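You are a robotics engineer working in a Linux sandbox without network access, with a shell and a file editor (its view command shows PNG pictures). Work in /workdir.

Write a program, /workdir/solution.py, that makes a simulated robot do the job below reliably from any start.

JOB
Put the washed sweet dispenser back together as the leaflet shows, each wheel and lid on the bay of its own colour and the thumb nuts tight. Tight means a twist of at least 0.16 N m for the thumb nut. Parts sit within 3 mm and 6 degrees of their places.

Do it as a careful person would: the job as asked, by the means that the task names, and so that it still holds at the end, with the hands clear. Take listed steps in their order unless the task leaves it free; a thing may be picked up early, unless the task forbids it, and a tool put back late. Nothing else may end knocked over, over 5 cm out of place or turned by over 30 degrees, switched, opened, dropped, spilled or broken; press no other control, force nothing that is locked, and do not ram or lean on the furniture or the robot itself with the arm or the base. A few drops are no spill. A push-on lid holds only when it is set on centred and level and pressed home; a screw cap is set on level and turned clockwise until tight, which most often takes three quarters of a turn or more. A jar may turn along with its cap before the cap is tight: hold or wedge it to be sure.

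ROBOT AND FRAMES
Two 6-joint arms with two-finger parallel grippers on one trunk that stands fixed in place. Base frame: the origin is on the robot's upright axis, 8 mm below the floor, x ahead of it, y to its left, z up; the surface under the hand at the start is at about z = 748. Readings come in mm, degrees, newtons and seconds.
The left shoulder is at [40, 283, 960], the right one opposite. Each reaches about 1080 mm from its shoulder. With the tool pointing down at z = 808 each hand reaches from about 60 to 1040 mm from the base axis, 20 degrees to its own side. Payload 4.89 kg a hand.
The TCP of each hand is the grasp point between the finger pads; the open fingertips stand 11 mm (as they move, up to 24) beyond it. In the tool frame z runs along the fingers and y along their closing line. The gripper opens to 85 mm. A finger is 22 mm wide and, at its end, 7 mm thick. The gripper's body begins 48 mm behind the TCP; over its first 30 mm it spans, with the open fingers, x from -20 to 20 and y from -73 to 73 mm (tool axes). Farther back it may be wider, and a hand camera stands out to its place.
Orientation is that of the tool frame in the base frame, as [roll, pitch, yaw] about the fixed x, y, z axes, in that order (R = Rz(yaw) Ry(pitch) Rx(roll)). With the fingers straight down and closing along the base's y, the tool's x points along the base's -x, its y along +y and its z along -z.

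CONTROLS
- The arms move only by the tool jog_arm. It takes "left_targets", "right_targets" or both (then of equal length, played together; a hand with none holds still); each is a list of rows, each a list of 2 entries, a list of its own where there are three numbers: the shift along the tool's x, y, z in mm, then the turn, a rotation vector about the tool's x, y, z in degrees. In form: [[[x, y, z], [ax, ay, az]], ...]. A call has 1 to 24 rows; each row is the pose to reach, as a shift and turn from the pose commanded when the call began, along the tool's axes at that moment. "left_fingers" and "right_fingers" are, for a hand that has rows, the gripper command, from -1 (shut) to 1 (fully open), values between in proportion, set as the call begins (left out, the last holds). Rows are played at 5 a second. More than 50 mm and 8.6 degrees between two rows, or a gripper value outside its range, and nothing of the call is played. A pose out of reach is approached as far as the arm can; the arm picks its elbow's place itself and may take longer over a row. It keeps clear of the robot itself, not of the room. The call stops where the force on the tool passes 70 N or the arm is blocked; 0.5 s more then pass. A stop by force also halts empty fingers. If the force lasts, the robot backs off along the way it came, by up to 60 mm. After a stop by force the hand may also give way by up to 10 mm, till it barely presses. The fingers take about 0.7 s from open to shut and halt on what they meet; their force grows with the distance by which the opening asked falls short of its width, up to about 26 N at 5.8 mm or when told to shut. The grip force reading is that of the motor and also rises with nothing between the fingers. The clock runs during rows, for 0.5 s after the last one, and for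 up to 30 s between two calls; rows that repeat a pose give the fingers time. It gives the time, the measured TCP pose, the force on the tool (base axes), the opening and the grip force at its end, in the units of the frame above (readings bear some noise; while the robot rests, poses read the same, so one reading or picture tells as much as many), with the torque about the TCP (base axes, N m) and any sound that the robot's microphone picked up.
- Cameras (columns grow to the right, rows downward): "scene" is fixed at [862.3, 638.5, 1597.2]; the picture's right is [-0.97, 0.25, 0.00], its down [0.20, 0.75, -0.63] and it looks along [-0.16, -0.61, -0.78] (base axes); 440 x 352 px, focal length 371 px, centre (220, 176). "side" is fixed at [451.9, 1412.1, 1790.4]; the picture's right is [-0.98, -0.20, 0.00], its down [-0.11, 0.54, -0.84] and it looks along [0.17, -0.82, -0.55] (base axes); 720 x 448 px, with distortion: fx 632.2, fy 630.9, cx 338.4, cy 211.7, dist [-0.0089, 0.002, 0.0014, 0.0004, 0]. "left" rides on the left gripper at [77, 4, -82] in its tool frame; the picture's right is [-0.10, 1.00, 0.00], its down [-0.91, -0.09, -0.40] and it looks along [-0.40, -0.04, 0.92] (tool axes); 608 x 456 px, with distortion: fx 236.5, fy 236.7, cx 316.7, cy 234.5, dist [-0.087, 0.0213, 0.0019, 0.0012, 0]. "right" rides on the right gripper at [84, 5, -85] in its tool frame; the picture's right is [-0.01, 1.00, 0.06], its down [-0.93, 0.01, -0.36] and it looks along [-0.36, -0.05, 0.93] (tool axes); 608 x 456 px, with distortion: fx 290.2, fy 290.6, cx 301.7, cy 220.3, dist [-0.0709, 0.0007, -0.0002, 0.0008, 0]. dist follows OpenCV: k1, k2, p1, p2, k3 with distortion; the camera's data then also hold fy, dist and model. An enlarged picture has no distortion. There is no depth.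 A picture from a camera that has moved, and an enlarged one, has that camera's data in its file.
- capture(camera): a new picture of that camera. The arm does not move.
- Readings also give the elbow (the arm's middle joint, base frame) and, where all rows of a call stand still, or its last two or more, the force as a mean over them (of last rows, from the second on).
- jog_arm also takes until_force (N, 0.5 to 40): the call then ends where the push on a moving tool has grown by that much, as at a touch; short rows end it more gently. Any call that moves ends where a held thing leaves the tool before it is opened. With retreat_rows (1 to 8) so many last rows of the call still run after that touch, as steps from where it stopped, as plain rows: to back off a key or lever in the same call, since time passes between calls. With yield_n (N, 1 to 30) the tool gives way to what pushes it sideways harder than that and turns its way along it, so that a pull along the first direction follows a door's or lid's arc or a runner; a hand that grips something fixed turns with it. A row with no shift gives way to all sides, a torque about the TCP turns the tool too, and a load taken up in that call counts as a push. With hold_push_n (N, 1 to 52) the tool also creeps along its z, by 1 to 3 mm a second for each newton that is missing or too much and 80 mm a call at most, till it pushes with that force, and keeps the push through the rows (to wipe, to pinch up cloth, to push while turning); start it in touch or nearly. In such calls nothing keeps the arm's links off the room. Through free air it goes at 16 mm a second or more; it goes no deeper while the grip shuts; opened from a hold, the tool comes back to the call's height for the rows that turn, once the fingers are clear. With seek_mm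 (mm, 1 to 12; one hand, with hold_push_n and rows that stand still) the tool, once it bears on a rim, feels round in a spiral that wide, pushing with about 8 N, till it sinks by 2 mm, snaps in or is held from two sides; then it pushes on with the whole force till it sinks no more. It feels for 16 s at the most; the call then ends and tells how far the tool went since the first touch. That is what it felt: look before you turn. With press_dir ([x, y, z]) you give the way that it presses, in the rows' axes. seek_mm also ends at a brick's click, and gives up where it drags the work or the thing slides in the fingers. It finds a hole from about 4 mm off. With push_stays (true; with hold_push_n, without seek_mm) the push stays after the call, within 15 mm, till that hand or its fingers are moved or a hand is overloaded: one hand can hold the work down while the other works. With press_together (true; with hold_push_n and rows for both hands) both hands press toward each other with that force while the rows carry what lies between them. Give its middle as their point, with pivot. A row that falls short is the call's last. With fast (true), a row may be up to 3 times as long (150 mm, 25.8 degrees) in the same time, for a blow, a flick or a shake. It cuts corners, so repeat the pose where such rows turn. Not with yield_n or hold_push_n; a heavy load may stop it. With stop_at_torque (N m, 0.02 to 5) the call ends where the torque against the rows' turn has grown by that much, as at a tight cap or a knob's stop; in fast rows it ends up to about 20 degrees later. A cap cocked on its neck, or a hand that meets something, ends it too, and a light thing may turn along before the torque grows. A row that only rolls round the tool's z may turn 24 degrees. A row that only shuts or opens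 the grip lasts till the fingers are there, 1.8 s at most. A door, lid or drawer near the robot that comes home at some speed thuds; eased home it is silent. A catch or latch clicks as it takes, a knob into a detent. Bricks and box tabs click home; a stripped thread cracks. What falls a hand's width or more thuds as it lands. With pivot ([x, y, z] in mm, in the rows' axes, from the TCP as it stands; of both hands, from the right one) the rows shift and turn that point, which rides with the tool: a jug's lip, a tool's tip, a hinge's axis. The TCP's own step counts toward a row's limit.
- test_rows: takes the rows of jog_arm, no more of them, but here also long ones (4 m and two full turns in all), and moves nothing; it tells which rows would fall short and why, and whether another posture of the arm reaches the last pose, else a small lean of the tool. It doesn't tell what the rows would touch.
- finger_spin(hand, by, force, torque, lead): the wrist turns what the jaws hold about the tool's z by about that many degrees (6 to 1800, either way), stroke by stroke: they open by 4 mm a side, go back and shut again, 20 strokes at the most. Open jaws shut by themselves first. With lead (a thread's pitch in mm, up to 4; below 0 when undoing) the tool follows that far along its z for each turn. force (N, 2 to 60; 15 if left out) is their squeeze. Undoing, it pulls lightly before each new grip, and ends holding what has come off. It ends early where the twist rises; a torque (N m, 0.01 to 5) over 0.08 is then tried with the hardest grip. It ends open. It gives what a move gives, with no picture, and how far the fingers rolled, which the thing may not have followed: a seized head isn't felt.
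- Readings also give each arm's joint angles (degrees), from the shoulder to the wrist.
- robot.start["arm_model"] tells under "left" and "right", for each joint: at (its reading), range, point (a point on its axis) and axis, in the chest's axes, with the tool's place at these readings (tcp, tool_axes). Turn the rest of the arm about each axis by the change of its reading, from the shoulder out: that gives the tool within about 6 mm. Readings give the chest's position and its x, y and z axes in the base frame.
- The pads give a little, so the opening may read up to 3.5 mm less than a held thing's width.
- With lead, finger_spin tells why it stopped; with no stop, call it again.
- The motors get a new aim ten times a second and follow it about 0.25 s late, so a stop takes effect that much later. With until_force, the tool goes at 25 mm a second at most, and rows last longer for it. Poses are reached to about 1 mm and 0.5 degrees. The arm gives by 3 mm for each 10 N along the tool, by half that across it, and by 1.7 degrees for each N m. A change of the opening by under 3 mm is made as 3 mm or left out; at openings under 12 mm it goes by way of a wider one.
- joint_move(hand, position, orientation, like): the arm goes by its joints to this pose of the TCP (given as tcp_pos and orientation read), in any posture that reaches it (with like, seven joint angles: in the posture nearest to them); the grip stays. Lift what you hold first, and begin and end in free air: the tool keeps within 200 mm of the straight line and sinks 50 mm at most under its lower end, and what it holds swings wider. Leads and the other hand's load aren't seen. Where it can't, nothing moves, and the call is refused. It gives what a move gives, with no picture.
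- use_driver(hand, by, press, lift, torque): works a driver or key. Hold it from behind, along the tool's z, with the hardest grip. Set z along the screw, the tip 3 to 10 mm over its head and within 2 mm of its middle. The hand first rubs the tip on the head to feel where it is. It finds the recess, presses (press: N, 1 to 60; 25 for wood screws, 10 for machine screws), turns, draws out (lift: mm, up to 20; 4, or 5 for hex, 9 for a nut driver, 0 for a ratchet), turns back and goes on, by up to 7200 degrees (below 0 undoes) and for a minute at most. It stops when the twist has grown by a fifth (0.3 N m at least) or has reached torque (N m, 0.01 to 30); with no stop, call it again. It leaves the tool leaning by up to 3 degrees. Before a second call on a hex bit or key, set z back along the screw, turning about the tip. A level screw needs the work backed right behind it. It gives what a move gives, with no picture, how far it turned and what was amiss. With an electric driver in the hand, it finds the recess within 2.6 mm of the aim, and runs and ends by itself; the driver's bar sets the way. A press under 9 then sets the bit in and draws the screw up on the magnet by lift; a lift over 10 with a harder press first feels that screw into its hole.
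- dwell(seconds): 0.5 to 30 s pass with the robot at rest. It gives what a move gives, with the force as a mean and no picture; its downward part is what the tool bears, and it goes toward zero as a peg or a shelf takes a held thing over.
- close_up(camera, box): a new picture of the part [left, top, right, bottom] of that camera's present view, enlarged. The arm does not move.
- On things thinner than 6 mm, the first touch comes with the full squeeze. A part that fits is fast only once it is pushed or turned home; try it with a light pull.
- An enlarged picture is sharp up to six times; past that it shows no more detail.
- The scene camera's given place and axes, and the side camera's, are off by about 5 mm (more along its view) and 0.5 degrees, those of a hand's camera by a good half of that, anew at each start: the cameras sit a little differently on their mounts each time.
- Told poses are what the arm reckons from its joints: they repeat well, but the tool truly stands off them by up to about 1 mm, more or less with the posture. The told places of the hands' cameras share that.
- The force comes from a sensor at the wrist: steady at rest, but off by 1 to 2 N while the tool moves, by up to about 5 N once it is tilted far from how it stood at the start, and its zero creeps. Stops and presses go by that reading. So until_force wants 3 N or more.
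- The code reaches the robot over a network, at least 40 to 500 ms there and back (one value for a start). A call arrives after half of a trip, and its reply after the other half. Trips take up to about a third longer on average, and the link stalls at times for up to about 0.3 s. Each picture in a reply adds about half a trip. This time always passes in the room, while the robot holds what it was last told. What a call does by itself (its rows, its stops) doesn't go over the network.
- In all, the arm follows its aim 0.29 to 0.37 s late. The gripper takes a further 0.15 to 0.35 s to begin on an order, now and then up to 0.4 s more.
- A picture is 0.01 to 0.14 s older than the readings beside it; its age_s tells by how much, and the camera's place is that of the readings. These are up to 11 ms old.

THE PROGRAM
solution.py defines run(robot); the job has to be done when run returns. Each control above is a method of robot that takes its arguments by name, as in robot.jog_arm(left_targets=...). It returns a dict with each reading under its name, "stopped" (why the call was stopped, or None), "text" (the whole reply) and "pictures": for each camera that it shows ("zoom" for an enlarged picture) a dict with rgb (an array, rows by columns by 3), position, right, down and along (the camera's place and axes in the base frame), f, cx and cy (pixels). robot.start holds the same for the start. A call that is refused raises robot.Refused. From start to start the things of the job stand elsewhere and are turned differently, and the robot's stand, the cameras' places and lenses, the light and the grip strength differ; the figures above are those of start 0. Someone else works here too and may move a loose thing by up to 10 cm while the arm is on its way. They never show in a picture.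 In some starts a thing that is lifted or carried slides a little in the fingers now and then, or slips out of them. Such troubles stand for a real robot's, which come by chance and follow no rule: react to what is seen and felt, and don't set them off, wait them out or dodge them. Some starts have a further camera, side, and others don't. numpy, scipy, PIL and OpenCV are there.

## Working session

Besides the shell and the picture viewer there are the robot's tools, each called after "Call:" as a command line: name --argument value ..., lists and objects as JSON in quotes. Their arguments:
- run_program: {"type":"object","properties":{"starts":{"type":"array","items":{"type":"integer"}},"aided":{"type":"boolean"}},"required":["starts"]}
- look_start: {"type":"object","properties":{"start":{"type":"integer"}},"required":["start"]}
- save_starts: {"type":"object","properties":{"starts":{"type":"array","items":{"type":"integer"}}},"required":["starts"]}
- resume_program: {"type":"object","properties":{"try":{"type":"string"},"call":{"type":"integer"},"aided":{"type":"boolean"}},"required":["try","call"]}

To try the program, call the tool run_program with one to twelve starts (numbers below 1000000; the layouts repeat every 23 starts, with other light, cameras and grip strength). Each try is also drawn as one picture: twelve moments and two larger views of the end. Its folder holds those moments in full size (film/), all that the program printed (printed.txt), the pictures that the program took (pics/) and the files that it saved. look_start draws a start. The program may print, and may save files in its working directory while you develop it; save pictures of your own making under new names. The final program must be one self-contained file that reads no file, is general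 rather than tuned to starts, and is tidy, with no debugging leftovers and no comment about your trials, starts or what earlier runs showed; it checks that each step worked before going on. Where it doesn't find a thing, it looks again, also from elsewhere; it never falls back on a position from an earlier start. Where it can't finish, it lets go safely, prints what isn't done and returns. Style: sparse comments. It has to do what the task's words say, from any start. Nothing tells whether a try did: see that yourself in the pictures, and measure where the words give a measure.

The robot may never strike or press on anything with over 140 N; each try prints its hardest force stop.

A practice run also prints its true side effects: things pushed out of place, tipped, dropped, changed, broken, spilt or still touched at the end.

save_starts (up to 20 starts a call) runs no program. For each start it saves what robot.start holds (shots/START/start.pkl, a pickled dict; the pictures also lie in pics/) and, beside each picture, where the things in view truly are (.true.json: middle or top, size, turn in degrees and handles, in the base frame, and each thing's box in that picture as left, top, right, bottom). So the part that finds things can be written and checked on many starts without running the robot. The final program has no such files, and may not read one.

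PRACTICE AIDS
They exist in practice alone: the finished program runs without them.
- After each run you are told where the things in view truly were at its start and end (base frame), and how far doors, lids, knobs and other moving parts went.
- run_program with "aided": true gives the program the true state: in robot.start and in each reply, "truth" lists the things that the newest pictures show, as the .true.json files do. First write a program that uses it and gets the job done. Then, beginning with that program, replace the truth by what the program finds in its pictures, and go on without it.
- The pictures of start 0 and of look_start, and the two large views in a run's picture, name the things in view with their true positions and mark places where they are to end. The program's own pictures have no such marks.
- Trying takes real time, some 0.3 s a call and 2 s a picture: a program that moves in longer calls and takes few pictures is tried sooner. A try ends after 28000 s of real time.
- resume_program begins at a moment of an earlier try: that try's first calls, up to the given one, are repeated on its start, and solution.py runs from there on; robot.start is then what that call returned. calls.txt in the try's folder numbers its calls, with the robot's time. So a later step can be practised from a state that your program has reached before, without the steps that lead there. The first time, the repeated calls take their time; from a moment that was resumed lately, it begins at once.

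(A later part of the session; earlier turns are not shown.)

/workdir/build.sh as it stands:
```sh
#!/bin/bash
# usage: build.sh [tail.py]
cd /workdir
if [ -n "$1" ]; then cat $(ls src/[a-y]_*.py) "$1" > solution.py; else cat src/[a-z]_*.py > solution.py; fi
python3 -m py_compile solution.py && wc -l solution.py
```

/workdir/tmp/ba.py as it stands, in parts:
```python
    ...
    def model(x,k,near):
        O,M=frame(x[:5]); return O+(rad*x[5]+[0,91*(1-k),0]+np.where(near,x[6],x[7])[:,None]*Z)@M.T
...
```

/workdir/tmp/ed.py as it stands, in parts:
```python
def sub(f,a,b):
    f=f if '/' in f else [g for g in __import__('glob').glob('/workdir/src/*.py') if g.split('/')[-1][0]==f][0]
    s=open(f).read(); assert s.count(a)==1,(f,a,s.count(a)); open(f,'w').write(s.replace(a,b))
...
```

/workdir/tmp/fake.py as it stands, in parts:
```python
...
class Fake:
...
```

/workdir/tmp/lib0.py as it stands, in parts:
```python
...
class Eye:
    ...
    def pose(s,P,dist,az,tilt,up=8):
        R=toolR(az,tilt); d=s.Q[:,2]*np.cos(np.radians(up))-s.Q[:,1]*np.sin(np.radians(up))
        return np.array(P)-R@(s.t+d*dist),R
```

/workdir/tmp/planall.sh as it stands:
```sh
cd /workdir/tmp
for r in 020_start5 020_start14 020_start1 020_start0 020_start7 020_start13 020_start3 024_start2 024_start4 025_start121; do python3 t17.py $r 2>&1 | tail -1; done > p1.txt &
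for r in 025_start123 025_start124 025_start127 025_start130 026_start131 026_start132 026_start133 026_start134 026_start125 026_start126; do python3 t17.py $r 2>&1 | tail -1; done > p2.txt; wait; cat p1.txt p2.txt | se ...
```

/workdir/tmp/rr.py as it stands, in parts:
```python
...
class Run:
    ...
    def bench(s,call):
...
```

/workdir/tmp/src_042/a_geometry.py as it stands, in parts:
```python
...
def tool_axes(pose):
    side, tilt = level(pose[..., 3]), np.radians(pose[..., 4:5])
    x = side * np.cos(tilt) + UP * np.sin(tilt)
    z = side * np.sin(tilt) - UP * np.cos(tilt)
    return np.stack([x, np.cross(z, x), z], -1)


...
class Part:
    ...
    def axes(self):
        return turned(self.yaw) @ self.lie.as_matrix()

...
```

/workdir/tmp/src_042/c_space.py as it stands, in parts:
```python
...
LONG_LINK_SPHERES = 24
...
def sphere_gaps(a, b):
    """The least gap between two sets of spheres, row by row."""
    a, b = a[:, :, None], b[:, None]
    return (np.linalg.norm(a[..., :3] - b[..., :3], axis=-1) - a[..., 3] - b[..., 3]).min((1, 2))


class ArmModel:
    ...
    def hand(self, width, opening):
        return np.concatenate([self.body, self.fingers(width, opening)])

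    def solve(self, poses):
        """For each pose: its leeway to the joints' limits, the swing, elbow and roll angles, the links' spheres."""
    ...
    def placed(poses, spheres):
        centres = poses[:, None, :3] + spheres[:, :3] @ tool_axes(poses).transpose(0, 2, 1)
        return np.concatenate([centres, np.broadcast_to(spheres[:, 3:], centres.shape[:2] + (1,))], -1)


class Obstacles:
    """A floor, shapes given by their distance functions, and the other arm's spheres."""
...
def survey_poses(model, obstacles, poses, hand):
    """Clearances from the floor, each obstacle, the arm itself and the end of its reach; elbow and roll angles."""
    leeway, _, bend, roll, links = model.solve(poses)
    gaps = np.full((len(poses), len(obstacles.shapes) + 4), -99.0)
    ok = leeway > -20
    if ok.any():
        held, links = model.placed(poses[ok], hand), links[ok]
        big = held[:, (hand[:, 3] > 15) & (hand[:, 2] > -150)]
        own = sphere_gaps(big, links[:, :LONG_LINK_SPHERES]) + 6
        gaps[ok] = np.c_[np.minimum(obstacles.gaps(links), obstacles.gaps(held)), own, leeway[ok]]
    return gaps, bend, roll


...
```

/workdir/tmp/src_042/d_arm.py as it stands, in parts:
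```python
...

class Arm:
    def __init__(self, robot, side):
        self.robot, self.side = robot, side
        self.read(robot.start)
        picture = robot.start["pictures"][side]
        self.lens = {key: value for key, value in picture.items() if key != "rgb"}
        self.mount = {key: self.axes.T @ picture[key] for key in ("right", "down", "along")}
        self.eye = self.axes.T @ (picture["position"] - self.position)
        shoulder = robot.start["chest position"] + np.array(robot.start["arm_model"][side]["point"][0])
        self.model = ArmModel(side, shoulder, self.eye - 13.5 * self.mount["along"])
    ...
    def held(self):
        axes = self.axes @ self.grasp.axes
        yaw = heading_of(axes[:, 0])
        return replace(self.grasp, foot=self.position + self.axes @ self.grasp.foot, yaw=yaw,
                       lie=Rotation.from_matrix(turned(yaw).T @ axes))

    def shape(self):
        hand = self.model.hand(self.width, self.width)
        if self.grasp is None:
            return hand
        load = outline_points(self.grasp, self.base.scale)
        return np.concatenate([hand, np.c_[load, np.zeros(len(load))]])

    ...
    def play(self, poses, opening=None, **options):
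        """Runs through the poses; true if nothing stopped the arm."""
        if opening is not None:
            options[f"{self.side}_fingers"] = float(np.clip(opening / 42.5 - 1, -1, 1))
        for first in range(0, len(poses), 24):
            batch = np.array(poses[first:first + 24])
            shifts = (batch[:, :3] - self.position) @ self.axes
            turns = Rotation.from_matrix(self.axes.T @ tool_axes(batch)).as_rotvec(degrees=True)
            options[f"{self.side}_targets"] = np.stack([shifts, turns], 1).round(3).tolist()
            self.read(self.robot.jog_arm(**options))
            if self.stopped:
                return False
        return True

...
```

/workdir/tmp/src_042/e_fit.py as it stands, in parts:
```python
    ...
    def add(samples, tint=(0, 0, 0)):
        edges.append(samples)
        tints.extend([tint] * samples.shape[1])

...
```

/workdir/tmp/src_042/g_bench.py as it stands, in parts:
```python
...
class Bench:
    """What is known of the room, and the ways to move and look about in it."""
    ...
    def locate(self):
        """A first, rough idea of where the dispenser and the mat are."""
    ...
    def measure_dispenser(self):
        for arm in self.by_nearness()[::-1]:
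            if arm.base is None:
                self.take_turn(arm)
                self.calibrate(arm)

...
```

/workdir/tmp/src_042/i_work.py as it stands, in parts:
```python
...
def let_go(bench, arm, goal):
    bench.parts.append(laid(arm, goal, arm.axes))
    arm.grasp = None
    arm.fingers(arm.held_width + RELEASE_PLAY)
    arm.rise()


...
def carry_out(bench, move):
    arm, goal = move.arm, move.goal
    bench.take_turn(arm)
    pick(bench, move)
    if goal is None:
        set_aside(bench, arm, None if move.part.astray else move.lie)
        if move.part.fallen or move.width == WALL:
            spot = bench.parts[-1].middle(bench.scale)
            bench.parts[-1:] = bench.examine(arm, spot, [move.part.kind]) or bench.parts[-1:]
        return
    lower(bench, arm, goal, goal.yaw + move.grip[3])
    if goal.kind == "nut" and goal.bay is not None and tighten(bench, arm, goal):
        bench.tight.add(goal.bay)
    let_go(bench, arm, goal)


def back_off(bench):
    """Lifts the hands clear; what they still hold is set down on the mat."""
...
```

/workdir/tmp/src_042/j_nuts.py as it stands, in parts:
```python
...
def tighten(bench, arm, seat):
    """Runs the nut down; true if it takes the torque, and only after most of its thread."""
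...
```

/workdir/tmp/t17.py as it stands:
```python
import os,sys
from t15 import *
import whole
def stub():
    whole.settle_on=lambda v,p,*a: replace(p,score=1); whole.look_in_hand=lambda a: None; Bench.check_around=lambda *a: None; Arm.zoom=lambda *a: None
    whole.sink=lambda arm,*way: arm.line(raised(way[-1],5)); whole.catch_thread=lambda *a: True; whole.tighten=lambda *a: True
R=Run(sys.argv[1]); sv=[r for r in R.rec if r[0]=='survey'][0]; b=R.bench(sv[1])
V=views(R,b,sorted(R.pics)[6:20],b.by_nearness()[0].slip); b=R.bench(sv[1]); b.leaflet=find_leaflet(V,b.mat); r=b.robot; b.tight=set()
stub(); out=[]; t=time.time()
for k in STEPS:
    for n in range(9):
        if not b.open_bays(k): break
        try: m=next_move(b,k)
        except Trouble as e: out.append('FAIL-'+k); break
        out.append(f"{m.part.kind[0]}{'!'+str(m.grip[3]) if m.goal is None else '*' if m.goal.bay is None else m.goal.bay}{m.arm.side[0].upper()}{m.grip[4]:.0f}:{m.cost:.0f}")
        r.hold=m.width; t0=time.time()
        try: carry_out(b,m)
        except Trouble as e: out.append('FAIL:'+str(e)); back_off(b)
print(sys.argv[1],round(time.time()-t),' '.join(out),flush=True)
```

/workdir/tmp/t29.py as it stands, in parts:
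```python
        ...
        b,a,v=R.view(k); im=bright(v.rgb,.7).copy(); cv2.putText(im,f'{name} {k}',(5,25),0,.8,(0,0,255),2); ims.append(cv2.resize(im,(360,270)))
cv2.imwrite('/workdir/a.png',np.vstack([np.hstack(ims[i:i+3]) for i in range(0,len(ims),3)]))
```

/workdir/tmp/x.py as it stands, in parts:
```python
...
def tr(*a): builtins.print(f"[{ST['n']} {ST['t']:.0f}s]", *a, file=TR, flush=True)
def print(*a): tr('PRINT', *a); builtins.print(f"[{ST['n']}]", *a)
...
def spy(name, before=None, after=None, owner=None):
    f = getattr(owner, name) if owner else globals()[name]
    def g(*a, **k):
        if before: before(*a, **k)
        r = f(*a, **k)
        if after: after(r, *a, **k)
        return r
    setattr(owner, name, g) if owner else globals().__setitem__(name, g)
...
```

```bash
cd /workdir; cat tmp/ed.py; cat > tmp/e40.py <<'EOF'
from ed import *
sub('d','''        for first in range(0, len(poses), 24):
            batch = np.array(poses[first:first + 24])
            shifts = (batch[:, :3] - self.position) @ self.axes
            turns = Rotation.from_matrix(self.axes.T @ tool_axes(batch)).as_rotvec(degrees=True)
            options[f"{self.side}_targets"] = np.stack([shifts, turns], 1).round(3).tolist()
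''','''        for first in range(0, len(poses), 23):
            batch = np.array(poses[first:first + 23])
            turns = Rotation.from_matrix(self.axes.T @ tool_axes(batch)).as_rotvec(degrees=True)
            rows = np.stack([(batch[:, :3] - self.position) @ self.axes, turns], 1)
            if (np.linalg.norm(rows[0], axis=1) > LONGEST_ROW).any():
                rows = np.r_[rows[:1] / 2, rows]
            options[f"{self.side}_targets"] = rows.round(3).tolist()
''')
sub('d','''class Arm:
''','''LONGEST_ROW = (49.0, 8.5)


class Arm:
''')
sub('i','''    if goal.kind == "nut" and goal.bay is not None and tighten(bench, arm, goal):
        bench.tight.add(goal.bay)
    let_go(bench, arm, goal)
''','''    try:
        if goal.kind == "nut" and goal.bay is not None and tighten(bench, arm, goal):
            bench.tight.add(goal.bay)
    finally:
        let_go(bench, arm, goal)
''')
EOF
cd tmp; python3 e40.py; cd ..; cat > tmp/b_cal.py <<'EOF'
def resumed(robot):
    b = Bench(robot); back_off(b); b.locate()
    try: b.measure_dispenser()
    except Trouble as e: print(e)
_read = Arm.read
def read(s, reply):
    _read(s, reply)
    if s.stopped: print(reply['text'][:1500])
Arm.read = read
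spy('follow', lambda a, legs, *k: tr('FOLLOW', a.side, *[l[0][-1] for l in legs]), owner=Arm)
EOF
cat tmp/x_trace.py tmp/b_cal.py > tmp/x.py; ./build.sh tmp/x.py
```

```text
def sub(f,a,b):
    f=f if '/' in f else [g for g in __import__('glob').glob('/workdir/src/*.py') if g.split('/')[-1][0]==f][0]
    s=open(f).read(); assert s.count(a)==1,(f,a,s.count(a)); open(f,'w').write(s.replace(a,b))
def between(f,a,b):
    import glob
    s=open([g for g in glob.glob('/workdir/src/*.py') if g.split('/')[-1][0]==f][0]).read(); return s[s.index(a):s.index(b,s.index(a)) if b else None]
2288 solution.py
```

Call:
run_program --starts '[195]' --aided true

```text
start 195: the program ran to its end; ended at 60 s after 25 calls; force stops 0; side effects: none; picture: runs/044_start195/film.png
truly, at the start (base frame, mm): catch cup middle [679.0, -128.0, 751.0], turned -158.0 degrees; spout middle [881.0, -151.0, 750.0], turned 150.0 degrees; portion wheel middle [684.0, 419.0, 743.0], turned -134.0 degrees; hopper middle [943.0, 172.0, 775.0], turned -148.0 degrees; hopper lid middle [603.0, 241.0, 746.0], turned 70.0 degrees; catch cup middle [574.0, 406.0, 751.0], turned 92.0 degrees; spout middle [633.0, 130.0, 750.0], turned -72.0 degrees; portion wheel middle [671.0, 325.0, 743.0], turned -169.0 degrees; hopper middle [871.0, 343.0, 775.0], turned -179.0 degrees; hopper lid middle [839.0, -31.0, 746.0], turned -174.0 degrees; catch cup middle [651.0, 199.0, 751.0], turned 39.0 degrees; spout middle [628.0, -4.0, 750.0], turned -73.0 degrees; portion wheel middle [916.0, -4.0, 743.0], turned 5.0 degrees; hopper middle [836.0, 452.0, 775.0], turned -147.0 degrees; hopper lid middle [1061.0, -97.0, 746.0], turned 126.0 degrees; thumb nut middle [586.0, 153.0,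 742.0], turned 151.0 degrees
truly, at the end (base frame, mm): catch cup middle [679.0, -128.0, 751.0], turned -158.0 degrees; spout middle [881.0, -151.0, 750.0], turned 150.0 degrees; portion wheel middle [684.0, 419.0, 743.0], turned -134.0 degrees; hopper middle [943.0, 172.0, 775.0], turned -148.0 degrees; hopper lid middle [603.0, 241.0, 746.0], turned 70.0 degrees; catch cup middle [574.0, 406.0, 751.0], turned 92.0 degrees; spout middle [633.0, 130.0, 750.0], turned -72.0 degrees; portion wheel middle [671.0, 325.0, 743.0], turned -169.0 degrees; hopper middle [871.0, 343.0, 775.0], turned -179.0 degrees; hopper lid middle [839.0, -31.0, 746.0], turned -174.0 degrees; catch cup middle [651.0, 199.0, 751.0], turned 39.0 degrees; spout middle [628.0, -4.0, 750.0], turned -73.0 degrees; portion wheel middle [916.0, -4.0, 743.0], turned 5.0 degrees; hopper middle [836.0, 452.0, 775.0], turned -147.0 degrees; hopper lid middle [1061.0, -97.0, 746.0], turned 126.0 degrees; thumb nut middle [586.0, 153.0, 742.0], turned 151.0 degrees
[25] time_s: 60.3
left_tcp_pos: [590.5, 13.0, 1059.2]
left_orientation: [-179.8, -59.9, 30.3]
left_contact_force: [1.5, -1.2, -0.8]
left_wrist_torque: [0.16, 0.02, 0.18]
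left_width: 85.0
left_gripper_force: 0.0
left_joint angles: [43.2, 25.6, 0.0, 96.2, 147.4, 146.2, -120.2]
left_elbow: [189.1, 288.9, 1343.2]
left hand out of reach, approached as far as the arm can: row 8 (row 8: the arm would meet the robot's body; short by 10.0 mm and 1.0 degrees)
right_tcp_pos: [360.5, -546.7, 1205.1]
right_orientation: [179.9, 0.2, -179.6]
right_contact_force: [0.5, -0.2, 0.3]
right_wrist_torque: [0.03, 0.06, -0.02]
right_width: 85.0
right_gripper_force: 0.1
right_joint angles: [-47.3, -25.3, 0.0, 100.1, 74.9, 89.7, -47.7]
right_elbow: [-58.1, -281.9, 1344.1]
left joints allow a turn about the tool's z of: [0.0, 0.0]
chest position: [-0.0, 0.0, 960.1]
chest axes: [[1.0, -0.0001, 0.0], [0.0001, 1.0, -0.0001], [0.0, 0.0001, 1.0]]
[25] the left arm was stopped: out of reach
```

```bash
cd /workdir; tail -5 runs/044_start195/trace.txt | cut -c1-200; grep FOLLOW runs/044_start195/trace.txt | tail -3; ./build.sh; cd tmp; cat > t50.py <<'EOF'
from fake import *
r=Fake(195); a=Arm(r,'left')
r.r['left_tcp_pos']=[590.5, 13.0, 1059.2]; r.r['left_orientation']=[-179.8, -59.9, 30.3]; a.read(r.r)
print(a.pose); g=survey_poses(a.model,Obstacles(740),a.pose[None],a.shape()); print(g)
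L=a.model.solve(a.pose[None])[4][0]; H=a.model.placed(a.pose[None],a.shape())[0]
D=np.linalg.norm(H[:,None,:3]-L[None,:,:3],axis=-1)-H[:,None,3]-L[None,:,3]
for i in np.argsort(D[:,:24].min(1))[:6]: print(a.shape()[i], D[i,:24].argmin(), D[i,:24].min().round())
print(L.round())
EOF
python3 t50.py
```

```text
left joints allow a turn about the tool's z of: [0.0, 0.0]
chest position: [-0.0, 0.0, 960.1]
chest axes: [[1.0, -0.0001, 0.0], [0.0001, 1.0, -0.0001], [0.0, 0.0001, 1.0]]
[25 60s] PRINT the left arm was stopped: out of reach
[25 60s] cpu 3.113971869
[19 38s] FOLLOW right [ 360.  -546.  1205.2  180.     0. ]
[21 48s] FOLLOW left [ 454.8  193.4 1035.8   20.    65. ]
[24 57s] FOLLOW left [ 714.9 -149.5 1082.2   40.    55. ]
2198 solution.py
[ 590.5    13.   1059.2    30.47   59.9 ]
(array([[273.12,  40.  ,  19.51,  35.82]]), array([96.23]), array([120.22]))
[  6.   -64.14 -87.     9.  ] 23 0.0
[ -6.   -64.14 -87.     9.  ] 23 2.0
[  6.   -63.81 -77.4    9.  ] 23 7.0
[ -6.   -63.81 -77.4    9.  ] 23 9.0
[   0.    0. -138.   42.] 23 14.0
[  6.   -63.49 -67.8    9.  ] 23 14.0
[[   6.  282. 1075.   62.]
 [  21.  267. 1120.   62.]
 [  37.  252. 1165.   62.]
 [  52.  238. 1209.   62.]
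 [  68.  223. 1254.   62.]
 [  83.  209. 1299.   62.]
 [  99.  194. 1344.   62.]
 [  98.  192. 1344.   62.]
 [ 137.  234. 1344.   62.]
 [ 176.  276. 1344.   62.]
 [ 189.  289. 1344.   67.]
 [ 207.  272. 1328.   67.]
 [ 226.  254. 1312.   67.]
 [ 245.  237. 1296.   67.]
 [ 263.  219. 1280.   67.]
 [ 282.  201. 1264.   67.]
 [ 301.  184. 1248.   67.]
 [ 319.  166. 1232.   67.]
 [ 338.  149. 1216.   67.]
 [ 357.  131. 1201.   67.]
 [ 375.  114. 1185.   67.]
 [ 394.   96. 1169.   67.]
 [ 413.   79. 1153.   67.]
 [ 431.   61. 1137.   67.]
 [ 431.   61. 1137.   46.]
 [ 414.   43. 1137.   46.]
 [ 397.   24. 1137.   46.]
 [ 379.    6. 1137.   46.]
 [ 362.  -13. 1137.   46.]
 [ 344.  -32. 1137.   46.]
 [ 344.  -32. 1137.   46.]
 [ 361.  -47. 1148.   46.]
 [ 377.  -62. 1159.   46.]
 [ 394.  -78. 1170.   46.]
 [ 410.  -93. 1181.   46.]
 [ 447.   77. 1137.   54.]
 [ 330.  -18. 1127.   54.]
 [ 394. -103. 1192.   54.]]
```

```bash
cd /workdir/tmp; cat > e41.py <<'EOF'
from ed import *
sub('c','''        big = held[:, (hand[:, 3] > 15) & (hand[:, 2] > -150)]
        own = sphere_gaps(big, links[:, :LONG_LINK_SPHERES]) + 6
''','''        bulging = (hand[:, 3] > 15) & (hand[:, 2] > -150) | (abs(hand[:, 1]) > 50) & (hand[:, 2] < -72)
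        own = sphere_gaps(held[:, bulging], links[:, :LONG_LINK_SPHERES]) + 6
''')
EOF
python3 e41.py; cd ..; ./build.sh; cp tmp/p1.txt tmp/p1_old.txt; cp tmp/p2.txt tmp/p2_old.txt; timeout 575 bash tmp/planall.sh > /dev/null; cd tmp; diff <(cut -d' ' -f1,3- p1.txt p2.txt) <(cut -d' ' -f1,3- p1_old.txt p2_old.txt) | cut -c1-260
```

```text
2198 solution.py
```

```bash
cd /workdir; ./build.sh; awk 'length>120{print FILENAME": "FNR}' solution.py; rm -rf tmp/src_045; cp -r src tmp/src_045
```

```text
2198 solution.py
```

Call:
run_program --starts '[230,193,201,202,211,197]'

```text
start 230: the program ran to its end; ended at 1859 s after 683 calls; force stops 0; side effects: none; picture: runs/045_start230/film.png
truly, at the start (base frame, mm): catch cup middle [637.0, -151.0, 766.0], turned 17.0 degrees; spout middle [918.0, -112.0, 765.0], turned 17.0 degrees; portion wheel middle [916.0, -313.0, 758.0], turned 168.0 degrees; hopper middle [976.0, -8.0, 793.0], turned -56.0 degrees; hopper lid middle [630.0, -1.0, 760.0], turned -58.0 degrees; catch cup middle [903.0, 249.0, 766.0], turned 23.0 degrees; spout middle [660.0, 170.0, 765.0], turned -165.0 degrees; portion wheel middle [847.0, 167.0, 758.0], turned -92.0 degrees; hopper middle [911.0, -189.0, 793.0], turned 139.0 degrees; hopper lid middle [779.0, -233.0, 760.0], turned -115.0 degrees; catch cup middle [651.0, 91.0, 766.0], turned 9.0 degrees; spout middle [637.0, -78.0, 765.0], turned -139.0 degrees; portion wheel middle [696.0, 296.0, 758.0], turned -34.0 degrees; hopper middle [1007.0, 203.0, 793.0], turned 78.0 degrees; hopper lid middle [679.0, -273.0, 760.0], turned 142.0 degrees; thumb nut middle [793.0, 292.0, 757.0], turned -29.0 degrees
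truly, at the end (base frame, mm): catch cup middle [773.0, 72.0, 775.0], turned 38.0 degrees; spout middle [792.0, 68.0, 817.0], turned -100.0 degrees; portion wheel middle [848.0, 58.0, 847.0], turned 140.0 degrees; hopper middle [849.0, 58.0, 902.0], turned -56.0 degrees; hopper lid middle [848.0, 59.0, 952.0], turned -59.0 degrees; catch cup middle [757.0, -17.0, 775.0], turned 28.0 degrees; spout middle [759.0, -109.0, 817.0], turned -100.0 degrees; portion wheel middle [832.0, -30.0, 847.0], turned -101.0 degrees; hopper middle [815.0, -120.0, 902.0], turned 139.0 degrees; hopper lid middle [832.0, -31.0, 952.0], turned -115.0 degrees; catch cup middle [741.0, -106.0, 775.0], turned 9.0 degrees; spout middle [776.0, -20.0, 817.0], turned -100.0 degrees; portion wheel middle [816.0, -119.0, 847.0], turned -97.0 degrees; hopper middle [832.0, -30.0, 902.0], turned 67.0 degrees; hopper lid middle [816.0, -119.0, 952.0], turned 142.0 degrees; thumb nut middle [848.0, 58.0, 973.0], turned -168.0 degrees
Setback: a part has left the fingers.
The dispenser is assembled.

start 193: the program ran to its end; ended at 1714 s after 563 calls; force stops 0; side effects: none; picture: runs/045_start193/film.png
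truly, at the start (base frame, mm): catch cup middle [863.0, -190.0, 760.0], turned 9.0 degrees; spout middle [633.0, -119.0, 759.0], turned 61.0 degrees; portion wheel middle [944.0, 110.0, 752.0], turned -44.0 degrees; hopper middle [633.0, 278.0, 787.0], turned 99.0 degrees; hopper lid middle [933.0, 239.0, 754.0], turned -112.0 degrees; catch cup middle [722.0, -99.0, 760.0], turned -162.0 degrees; spout middle [635.0, 132.0, 759.0], turned -58.0 degrees; portion wheel middle [800.0, 497.0, 752.0], turned 8.0 degrees; hopper middle [979.0, -49.0, 787.0], turned -180.0 degrees; hopper lid middle [901.0, 361.0, 754.0], turned -165.0 degrees; catch cup middle [614.0, 196.0, 760.0], turned -12.0 degrees; spout middle [637.0, 63.0, 759.0], turned -84.0 degrees; portion wheel middle [807.0, -53.0, 752.0], turned -143.0 degrees; hopper middle [622.0, 407.0, 787.0], turned -5.0 degrees; hopper lid middle [979.0, -165.0, 754.0], turned 174.0 degrees; thumb nut middle [779.0, 429.0, 751.0], turned -133.0 degrees
truly, at the end (base frame, mm): catch cup middle [771.0, 35.0, 769.0], turned 6.0 degrees; spout middle [789.0, 38.0, 810.0], turned -83.0 degrees; portion wheel middle [824.0, 220.0, 839.0], turned 33.0 degrees; hopper middle [835.0, 132.0, 893.0], turned 96.0 degrees; hopper lid middle [823.0, 221.0, 942.0], turned -116.0 degrees; catch cup middle [759.0, 123.0, 769.0], turned -165.0 degrees; spout middle [778.0, 125.0, 810.0], turned -83.0 degrees; portion wheel middle [834.0, 132.0, 839.0], turned 37.0 degrees; hopper middle [845.0, 45.0, 893.0], turned -173.0 degrees; hopper lid middle [834.0, 133.0, 942.0], turned -168.0 degrees; catch cup middle [750.0, 211.0, 769.0], turned -56.0 degrees; spout middle [767.0, 213.0, 810.0], turned -83.0 degrees; portion wheel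 middle [845.0, 45.0, 839.0], turned 161.0 degrees; hopper middle [824.0, 220.0, 893.0], turned -9.0 degrees; hopper lid middle [844.0, 45.0, 942.0], turned 171.0 degrees; thumb nut middle [834.0, 133.0, 962.0], turned -78.0 degrees
The dispenser is assembled.

start 201: the program ran to its end; ended at 1261 s after 369 calls; force stops 0; side effects: none; picture: runs/045_start201/film.png
truly, at the start (base frame, mm): catch cup middle [501.0, -339.0, 763.0], turned 1.0 degrees; spout middle [405.0, -44.0, 762.0], turned 117.0 degrees; portion wheel middle [566.0, -200.0, 755.0], turned 136.0 degrees; hopper middle [855.0, 0.0, 789.0], turned 172.0 degrees; hopper lid middle [852.0, 209.0, 758.0], turned -177.0 degrees; catch cup middle [782.0, 327.0, 763.0], turned 107.0 degrees; spout middle [533.0, 160.0, 762.0], turned -126.0 degrees; portion wheel middle [775.0, 176.0, 755.0], turned -59.0 degrees; hopper middle [455.0, -198.0, 789.0], turned -159.0 degrees; hopper lid middle [342.0, -102.0, 758.0], turned 112.0 degrees; catch cup middle [257.0, 9.0, 763.0], turned -21.0 degrees; spout middle [473.0, 97.0, 762.0], turned -142.0 degrees; portion wheel middle [601.0, 196.0, 755.0], turned 136.0 degrees; hopper middle [1016.0, 56.0, 789.0], turned -75.0 degrees; hopper lid middle [457.0, -78.0, 758.0], turned 128.0 degrees; thumb nut middle [670.0, 304.0, 754.0], turned 59.0 degrees
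truly, at the end (base frame, mm): catch cup middle [592.0, 73.0, 771.0], turned 1.0 degrees; spout middle [605.0, 58.0, 812.0], turned -141.0 degrees; portion wheel middle [706.0, 70.0, 840.0], turned -21.0 degrees; hopper middle [572.0, -40.0, 893.0], turned 170.0 degrees; hopper lid middle [706.0, 70.0, 941.0], turned -178.0 degrees; catch cup middle [661.0, 127.0, 771.0], turned 76.0 degrees; spout middle [538.0, 4.0, 812.0], turned -141.0 degrees; portion wheel middle [640.0, 15.0, 840.0], turned -20.0 degrees; hopper middle [639.0, 16.0, 893.0], turned -160.0 degrees; hopper lid middle [639.0, 15.0, 941.0], turned 111.0 degrees; catch cup middle [526.0, 18.0, 771.0], turned -64.0 degrees; spout middle [672.0, 113.0, 812.0], turned -141.0 degrees; portion wheel middle [573.0, -39.0, 840.0], turned -141.0 degrees; hopper middle [707.0, 70.0, 893.0], turned -86.0 degrees; hopper lid middle [572.0, -39.0, 941.0], turned 128.0 degrees; thumb nut middle [706.0, 69.0, 961.0], turned 63.0 degrees
The dispenser is assembled.

start 202: the program ran to its end; ended at 1634 s after 519 calls; force stops 0; side effects: none; picture: runs/045_start202/film.png
truly, at the start (base frame, mm): catch cup middle [615.0, 47.0, 766.0], turned -65.0 degrees; spout middle [670.0, 349.0, 765.0], turned -2.0 degrees; portion wheel middle [966.0, 65.0, 758.0], turned -66.0 degrees; hopper middle [841.0, 317.0, 790.0], turned -172.0 degrees; hopper lid middle [617.0, 298.0, 761.0], turned -35.0 degrees; catch cup middle [890.0, -207.0, 766.0], turned -91.0 degrees; spout middle [672.0, 31.0, 765.0], turned -79.0 degrees; portion wheel middle [739.0, 300.0, 758.0], turned -169.0 degrees; hopper middle [998.0, -126.0, 790.0], turned 110.0 degrees; hopper lid middle [857.0, -150.0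, 761.0], turned -136.0 degrees; catch cup middle [701.0, -228.0, 766.0], turned 167.0 degrees; spout middle [708.0, -155.0, 765.0], turned -99.0 degrees; portion wheel middle [637.0, 191.0, 758.0], turned 177.0 degrees; hopper middle [952.0, 347.0, 790.0], turned 171.0 degrees; hopper lid middle [651.0, 112.0, 761.0], turned 173.0 degrees; thumb nut middle [628.0, -2.0, 757.0], turned 25.0 degrees
truly, at the end (base frame, mm): catch cup middle [749.0, 146.0, 773.0], turned -17.0 degrees; spout middle [777.0, 69.0, 811.0], turned -82.0 degrees; portion wheel middle [816.0, 156.0, 837.0], turned -82.0 degrees; hopper middle [816.0, 155.0, 886.0], turned -174.0 degrees; hopper lid middle [815.0, 155.0, 930.0], turned -55.0 degrees; catch cup middle [771.0, -12.0, 773.0], turned -90.0 degrees; spout middle [788.0, -10.0, 811.0], turned -82.0 degrees; portion wheel middle [827.0, 76.0, 837.0], turned 158.0 degrees; hopper middle [839.0, -3.0, 886.0], turned 108.0 degrees; hopper lid middle [827.0, 76.0, 930.0], turned -138.0 degrees; catch cup middle [760.0, 67.0, 773.0], turned 165.0 degrees; spout middle [765.0, 148.0, 811.0], turned -82.0 degrees; portion wheel middle [839.0, -3.0, 837.0], turned 159.0 degrees; hopper middle [828.0, 76.0, 886.0], turned 169.0 degrees; hopper lid middle [839.0, -3.0, 930.0], turned 170.0 degrees; thumb nut middle [838.0, -3.0, 949.0], turned 113.0 degrees
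Setback: the cup is not where it was.
The dispenser is assembled.

start 211: the program ran to its end; ended at 1431 s after 495 calls; force stops 0; side effects: none; picture: runs/045_start211/film.png
truly, at the start (base frame, mm): catch cup middle [750.0, -312.0, 764.0], turned 49.0 degrees; spout middle [723.0, 132.0, 763.0], turned -134.0 degrees; portion wheel middle [653.0, -192.0, 756.0], turned -24.0 degrees; hopper middle [1041.0, -23.0, 789.0], turned -125.0 degrees; hopper lid middle [621.0, -107.0, 758.0], turned 131.0 degrees; catch cup middle [894.0, 316.0, 764.0], turned -50.0 degrees; spout middle [706.0, 79.0, 763.0], turned -157.0 degrees; portion wheel middle [798.0, 211.0, 756.0], turned 172.0 degrees; hopper middle [823.0, -226.0, 789.0], turned -141.0 degrees; hopper lid middle [532.0, -129.0, 758.0], turned 127.0 degrees; catch cup middle [605.0, -16.0, 764.0], turned 107.0 degrees; spout middle [658.0, 44.0, 763.0], turned -141.0 degrees; portion wheel middle [881.0, 190.0, 756.0], turned 115.0 degrees; hopper middle [1010.0, 203.0, 789.0], turned -148.0 degrees; hopper lid middle [957.0, 117.0, 758.0], turned -116.0 degrees; thumb nut middle [584.0, -274.0, 755.0], turned -175.0 degrees
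truly, at the end (base frame, mm): catch cup middle [736.0, -77.0, 772.0], turned 51.0 degrees; spout middle [829.0, 62.0, 811.0], turned -118.0 degrees; portion wheel middle [877.0, 38.0, 838.0], turned 3.0 degrees; hopper middle [876.0, 37.0, 889.0], turned -141.0 degrees; hopper lid middle [877.0, 37.0, 935.0], turned 134.0 degrees; catch cup middle [814.0, 70.0, 772.0], turned -78.0 degrees; spout middle [790.0, -12.0, 811.0], turned -118.0 degrees; portion wheel middle [838.0, -36.0, 838.0], turned -117.0 degrees; hopper middle [799.0, -110.0, 889.0], turned -139.0 degrees; hopper lid middle [838.0, -37.0, 935.0], turned 129.0 degrees; catch cup middle [775.0, -3.0, 772.0], turned 109.0 degrees; spout middle [752.0, -86.0, 811.0], turned -118.0 degrees; portion wheel middle [799.0, -111.0, 838.0], turned 123.0 degrees; hopper middle [838.0, -36.0, 889.0], turned -175.0 degrees; hopper lid middle [800.0, -110.0, 935.0], turned -114.0 degrees; thumb nut middle [876.0, 38.0, 955.0], turned 88.0 degrees
Setback: the hopper is not where it was.
The dispenser is assembled.

start 197: the program ran to its end; ended at 1421 s after 410 calls; force stops 0; side effects: none; picture: runs/045_start197/film.png
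truly, at the start (base frame, mm): catch cup middle [622.0, -286.0, 759.0], turned 64.0 degrees; spout middle [439.0, -195.0, 758.0], turned -27.0 degrees; portion wheel middle [506.0, -203.0, 751.0], turned 107.0 degrees; hopper middle [1018.0, 102.0, 784.0], turned 178.0 degrees; hopper lid middle [530.0, -309.0, 753.0], turned 6.0 degrees; catch cup middle [758.0, -234.0, 759.0], turned 117.0 degrees; spout middle [707.0, 46.0, 758.0], turned -154.0 degrees; portion wheel middle [961.0, -168.0, 751.0], turned 29.0 degrees; hopper middle [545.0, -31.0, 784.0], turned 70.0 degrees; hopper lid middle [864.0, -269.0, 753.0], turned 117.0 degrees; catch cup middle [759.0, 17.0, 759.0], turned -96.0 degrees; spout middle [664.0, -20.0, 758.0], turned -167.0 degrees; portion wheel middle [458.0, -19.0, 751.0], turned 169.0 degrees; hopper middle [1076.0, -320.0, 784.0], turned -154.0 degrees; hopper lid middle [912.0, -72.0, 753.0], turned -164.0 degrees; thumb nut middle [865.0, 75.0, 750.0], turned -33.0 degrees
truly, at the end (base frame, mm): catch cup middle [715.0, -89.0, 767.0], turned 61.0 degrees; spout middle [636.0, -123.0, 806.0], turned -169.0 degrees; portion wheel middle [812.0, -145.0, 834.0], turned 71.0 degrees; hopper middle [812.0, -145.0, 885.0], turned 139.0 degrees; hopper lid middle [812.0, -144.0, 932.0], turned 6.0 degrees; catch cup middle [632.0, -105.0, 767.0], turned -50.0 degrees; spout middle [719.0, -107.0, 806.0], turned -169.0 degrees; portion wheel middle [728.0, -160.0, 834.0], turned 70.0 degrees; hopper middle [729.0, -160.0, 885.0], turned 71.0 degrees; hopper lid middle [729.0, -161.0, 932.0], turned 118.0 degrees; catch cup middle [799.0, -73.0, 767.0], turned -96.0 degrees; spout middle [802.0, -92.0, 806.0], turned -169.0 degrees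; portion wheel middle [646.0, -175.0, 834.0], turned -169.0 degrees; hopper middle [646.0, -176.0, 885.0], turned -153.0 degrees; hopper lid middle [646.0, -176.0, 932.0], turned -164.0 degrees; thumb nut middle [646.0, -176.0, 952.0], turned -75.0 degrees
Setback: a hopper has been moved.
The dispenser is assembled.
```

```bash
cd /workdir; python3 - <<'EOF'
import cv2,numpy as np,glob
ims=[]
for n in (230,193,201,202,211,197):
    f=sorted(glob.glob(f'/workdir/runs/045_start{n}/film/*.png'))[-1]; im=cv2.imread(f); print(im.shape)
    h,w=im.shape[:2]; c=im[int(h*.2):int(h*.8),int(w*.25):int(w*.75)]; c=cv2.resize(c,(520,500),interpolation=cv2.INTER_CUBIC); cv2.putText(c,str(n),(5,25),0,.8,(0,255,255),2); ims.append(c)
cv2.imwrite('/workdir/a.png',np.vstack([np.hstack(ims[:3]),np.hstack(ims[3:])]))
EOF
grep -n "def find_in_hand" -A32 src/f_parts.py
```

```text
(400, 640, 3)
(400, 640, 3)
(400, 640, 3)
(400, 640, 3)
(400, 640, 3)
(400, 640, 3)
253:def find_in_hand(view, part, scale, axes):
254-    """The held part after any slide along the pads and turn between them."""
255-    x, y, z = axes.T
256-    slides = grid(*[np.arange(-12, 12.1, 1.0)] * 2)
257-    turns = np.arange(-24, 24.1, 3.0)
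258-    trials = [part.moved(np.r_[0, 0, 0, turn * y], scale) for turn in turns]
259-    support = np.array([edge_support(view, trial, scale, slides @ [x, z], 0.7) for trial in trials])
260-    support *= 1 - 0.012 * np.hypot(np.linalg.norm(slides, axis=1), turns[:, None] / 2)
261-    turn, slide = np.unravel_index(np.argmax(support), support.shape)
262-    freedoms = np.array([np.r_[x, 0, 0, 0], np.r_[z, 0, 0, 0], np.r_[0, 0, 0, y], np.r_[0.3 * y, 0, 0, 0]])
263-    unmoved = fit_part([view], part, scale, freedoms, 1.5)
264-    slid = replace(trials[turn], foot=trials[turn].foot + slides[slide] @ [x, z])
265-    slid = fit_part([view], slid, scale, freedoms, 1.5)
266-    best = slid if slid.score > 1.1 * unmoved.score else unmoved
267-    return replace(best, foot=best.foot - ((best.foot - part.foot) @ y) * y)
268-
269-
```

View /workdir/a.png

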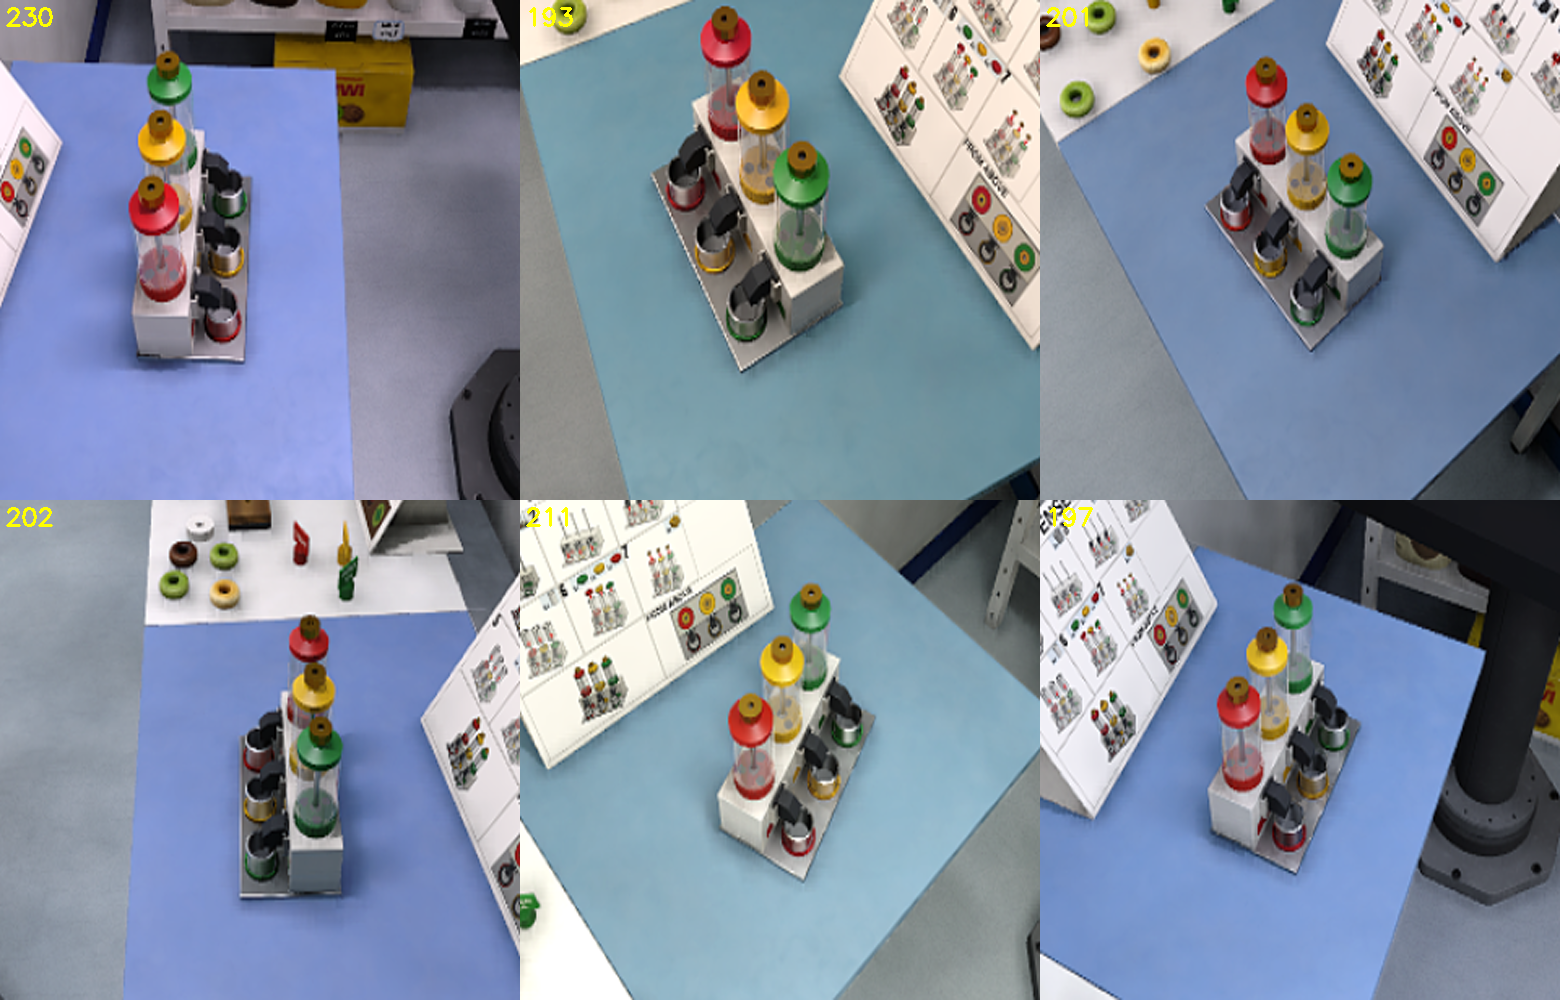

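```bash
cd /workdir; cmp solution.py runs/045_start230/solution.py && echo same
```

```text
same
```

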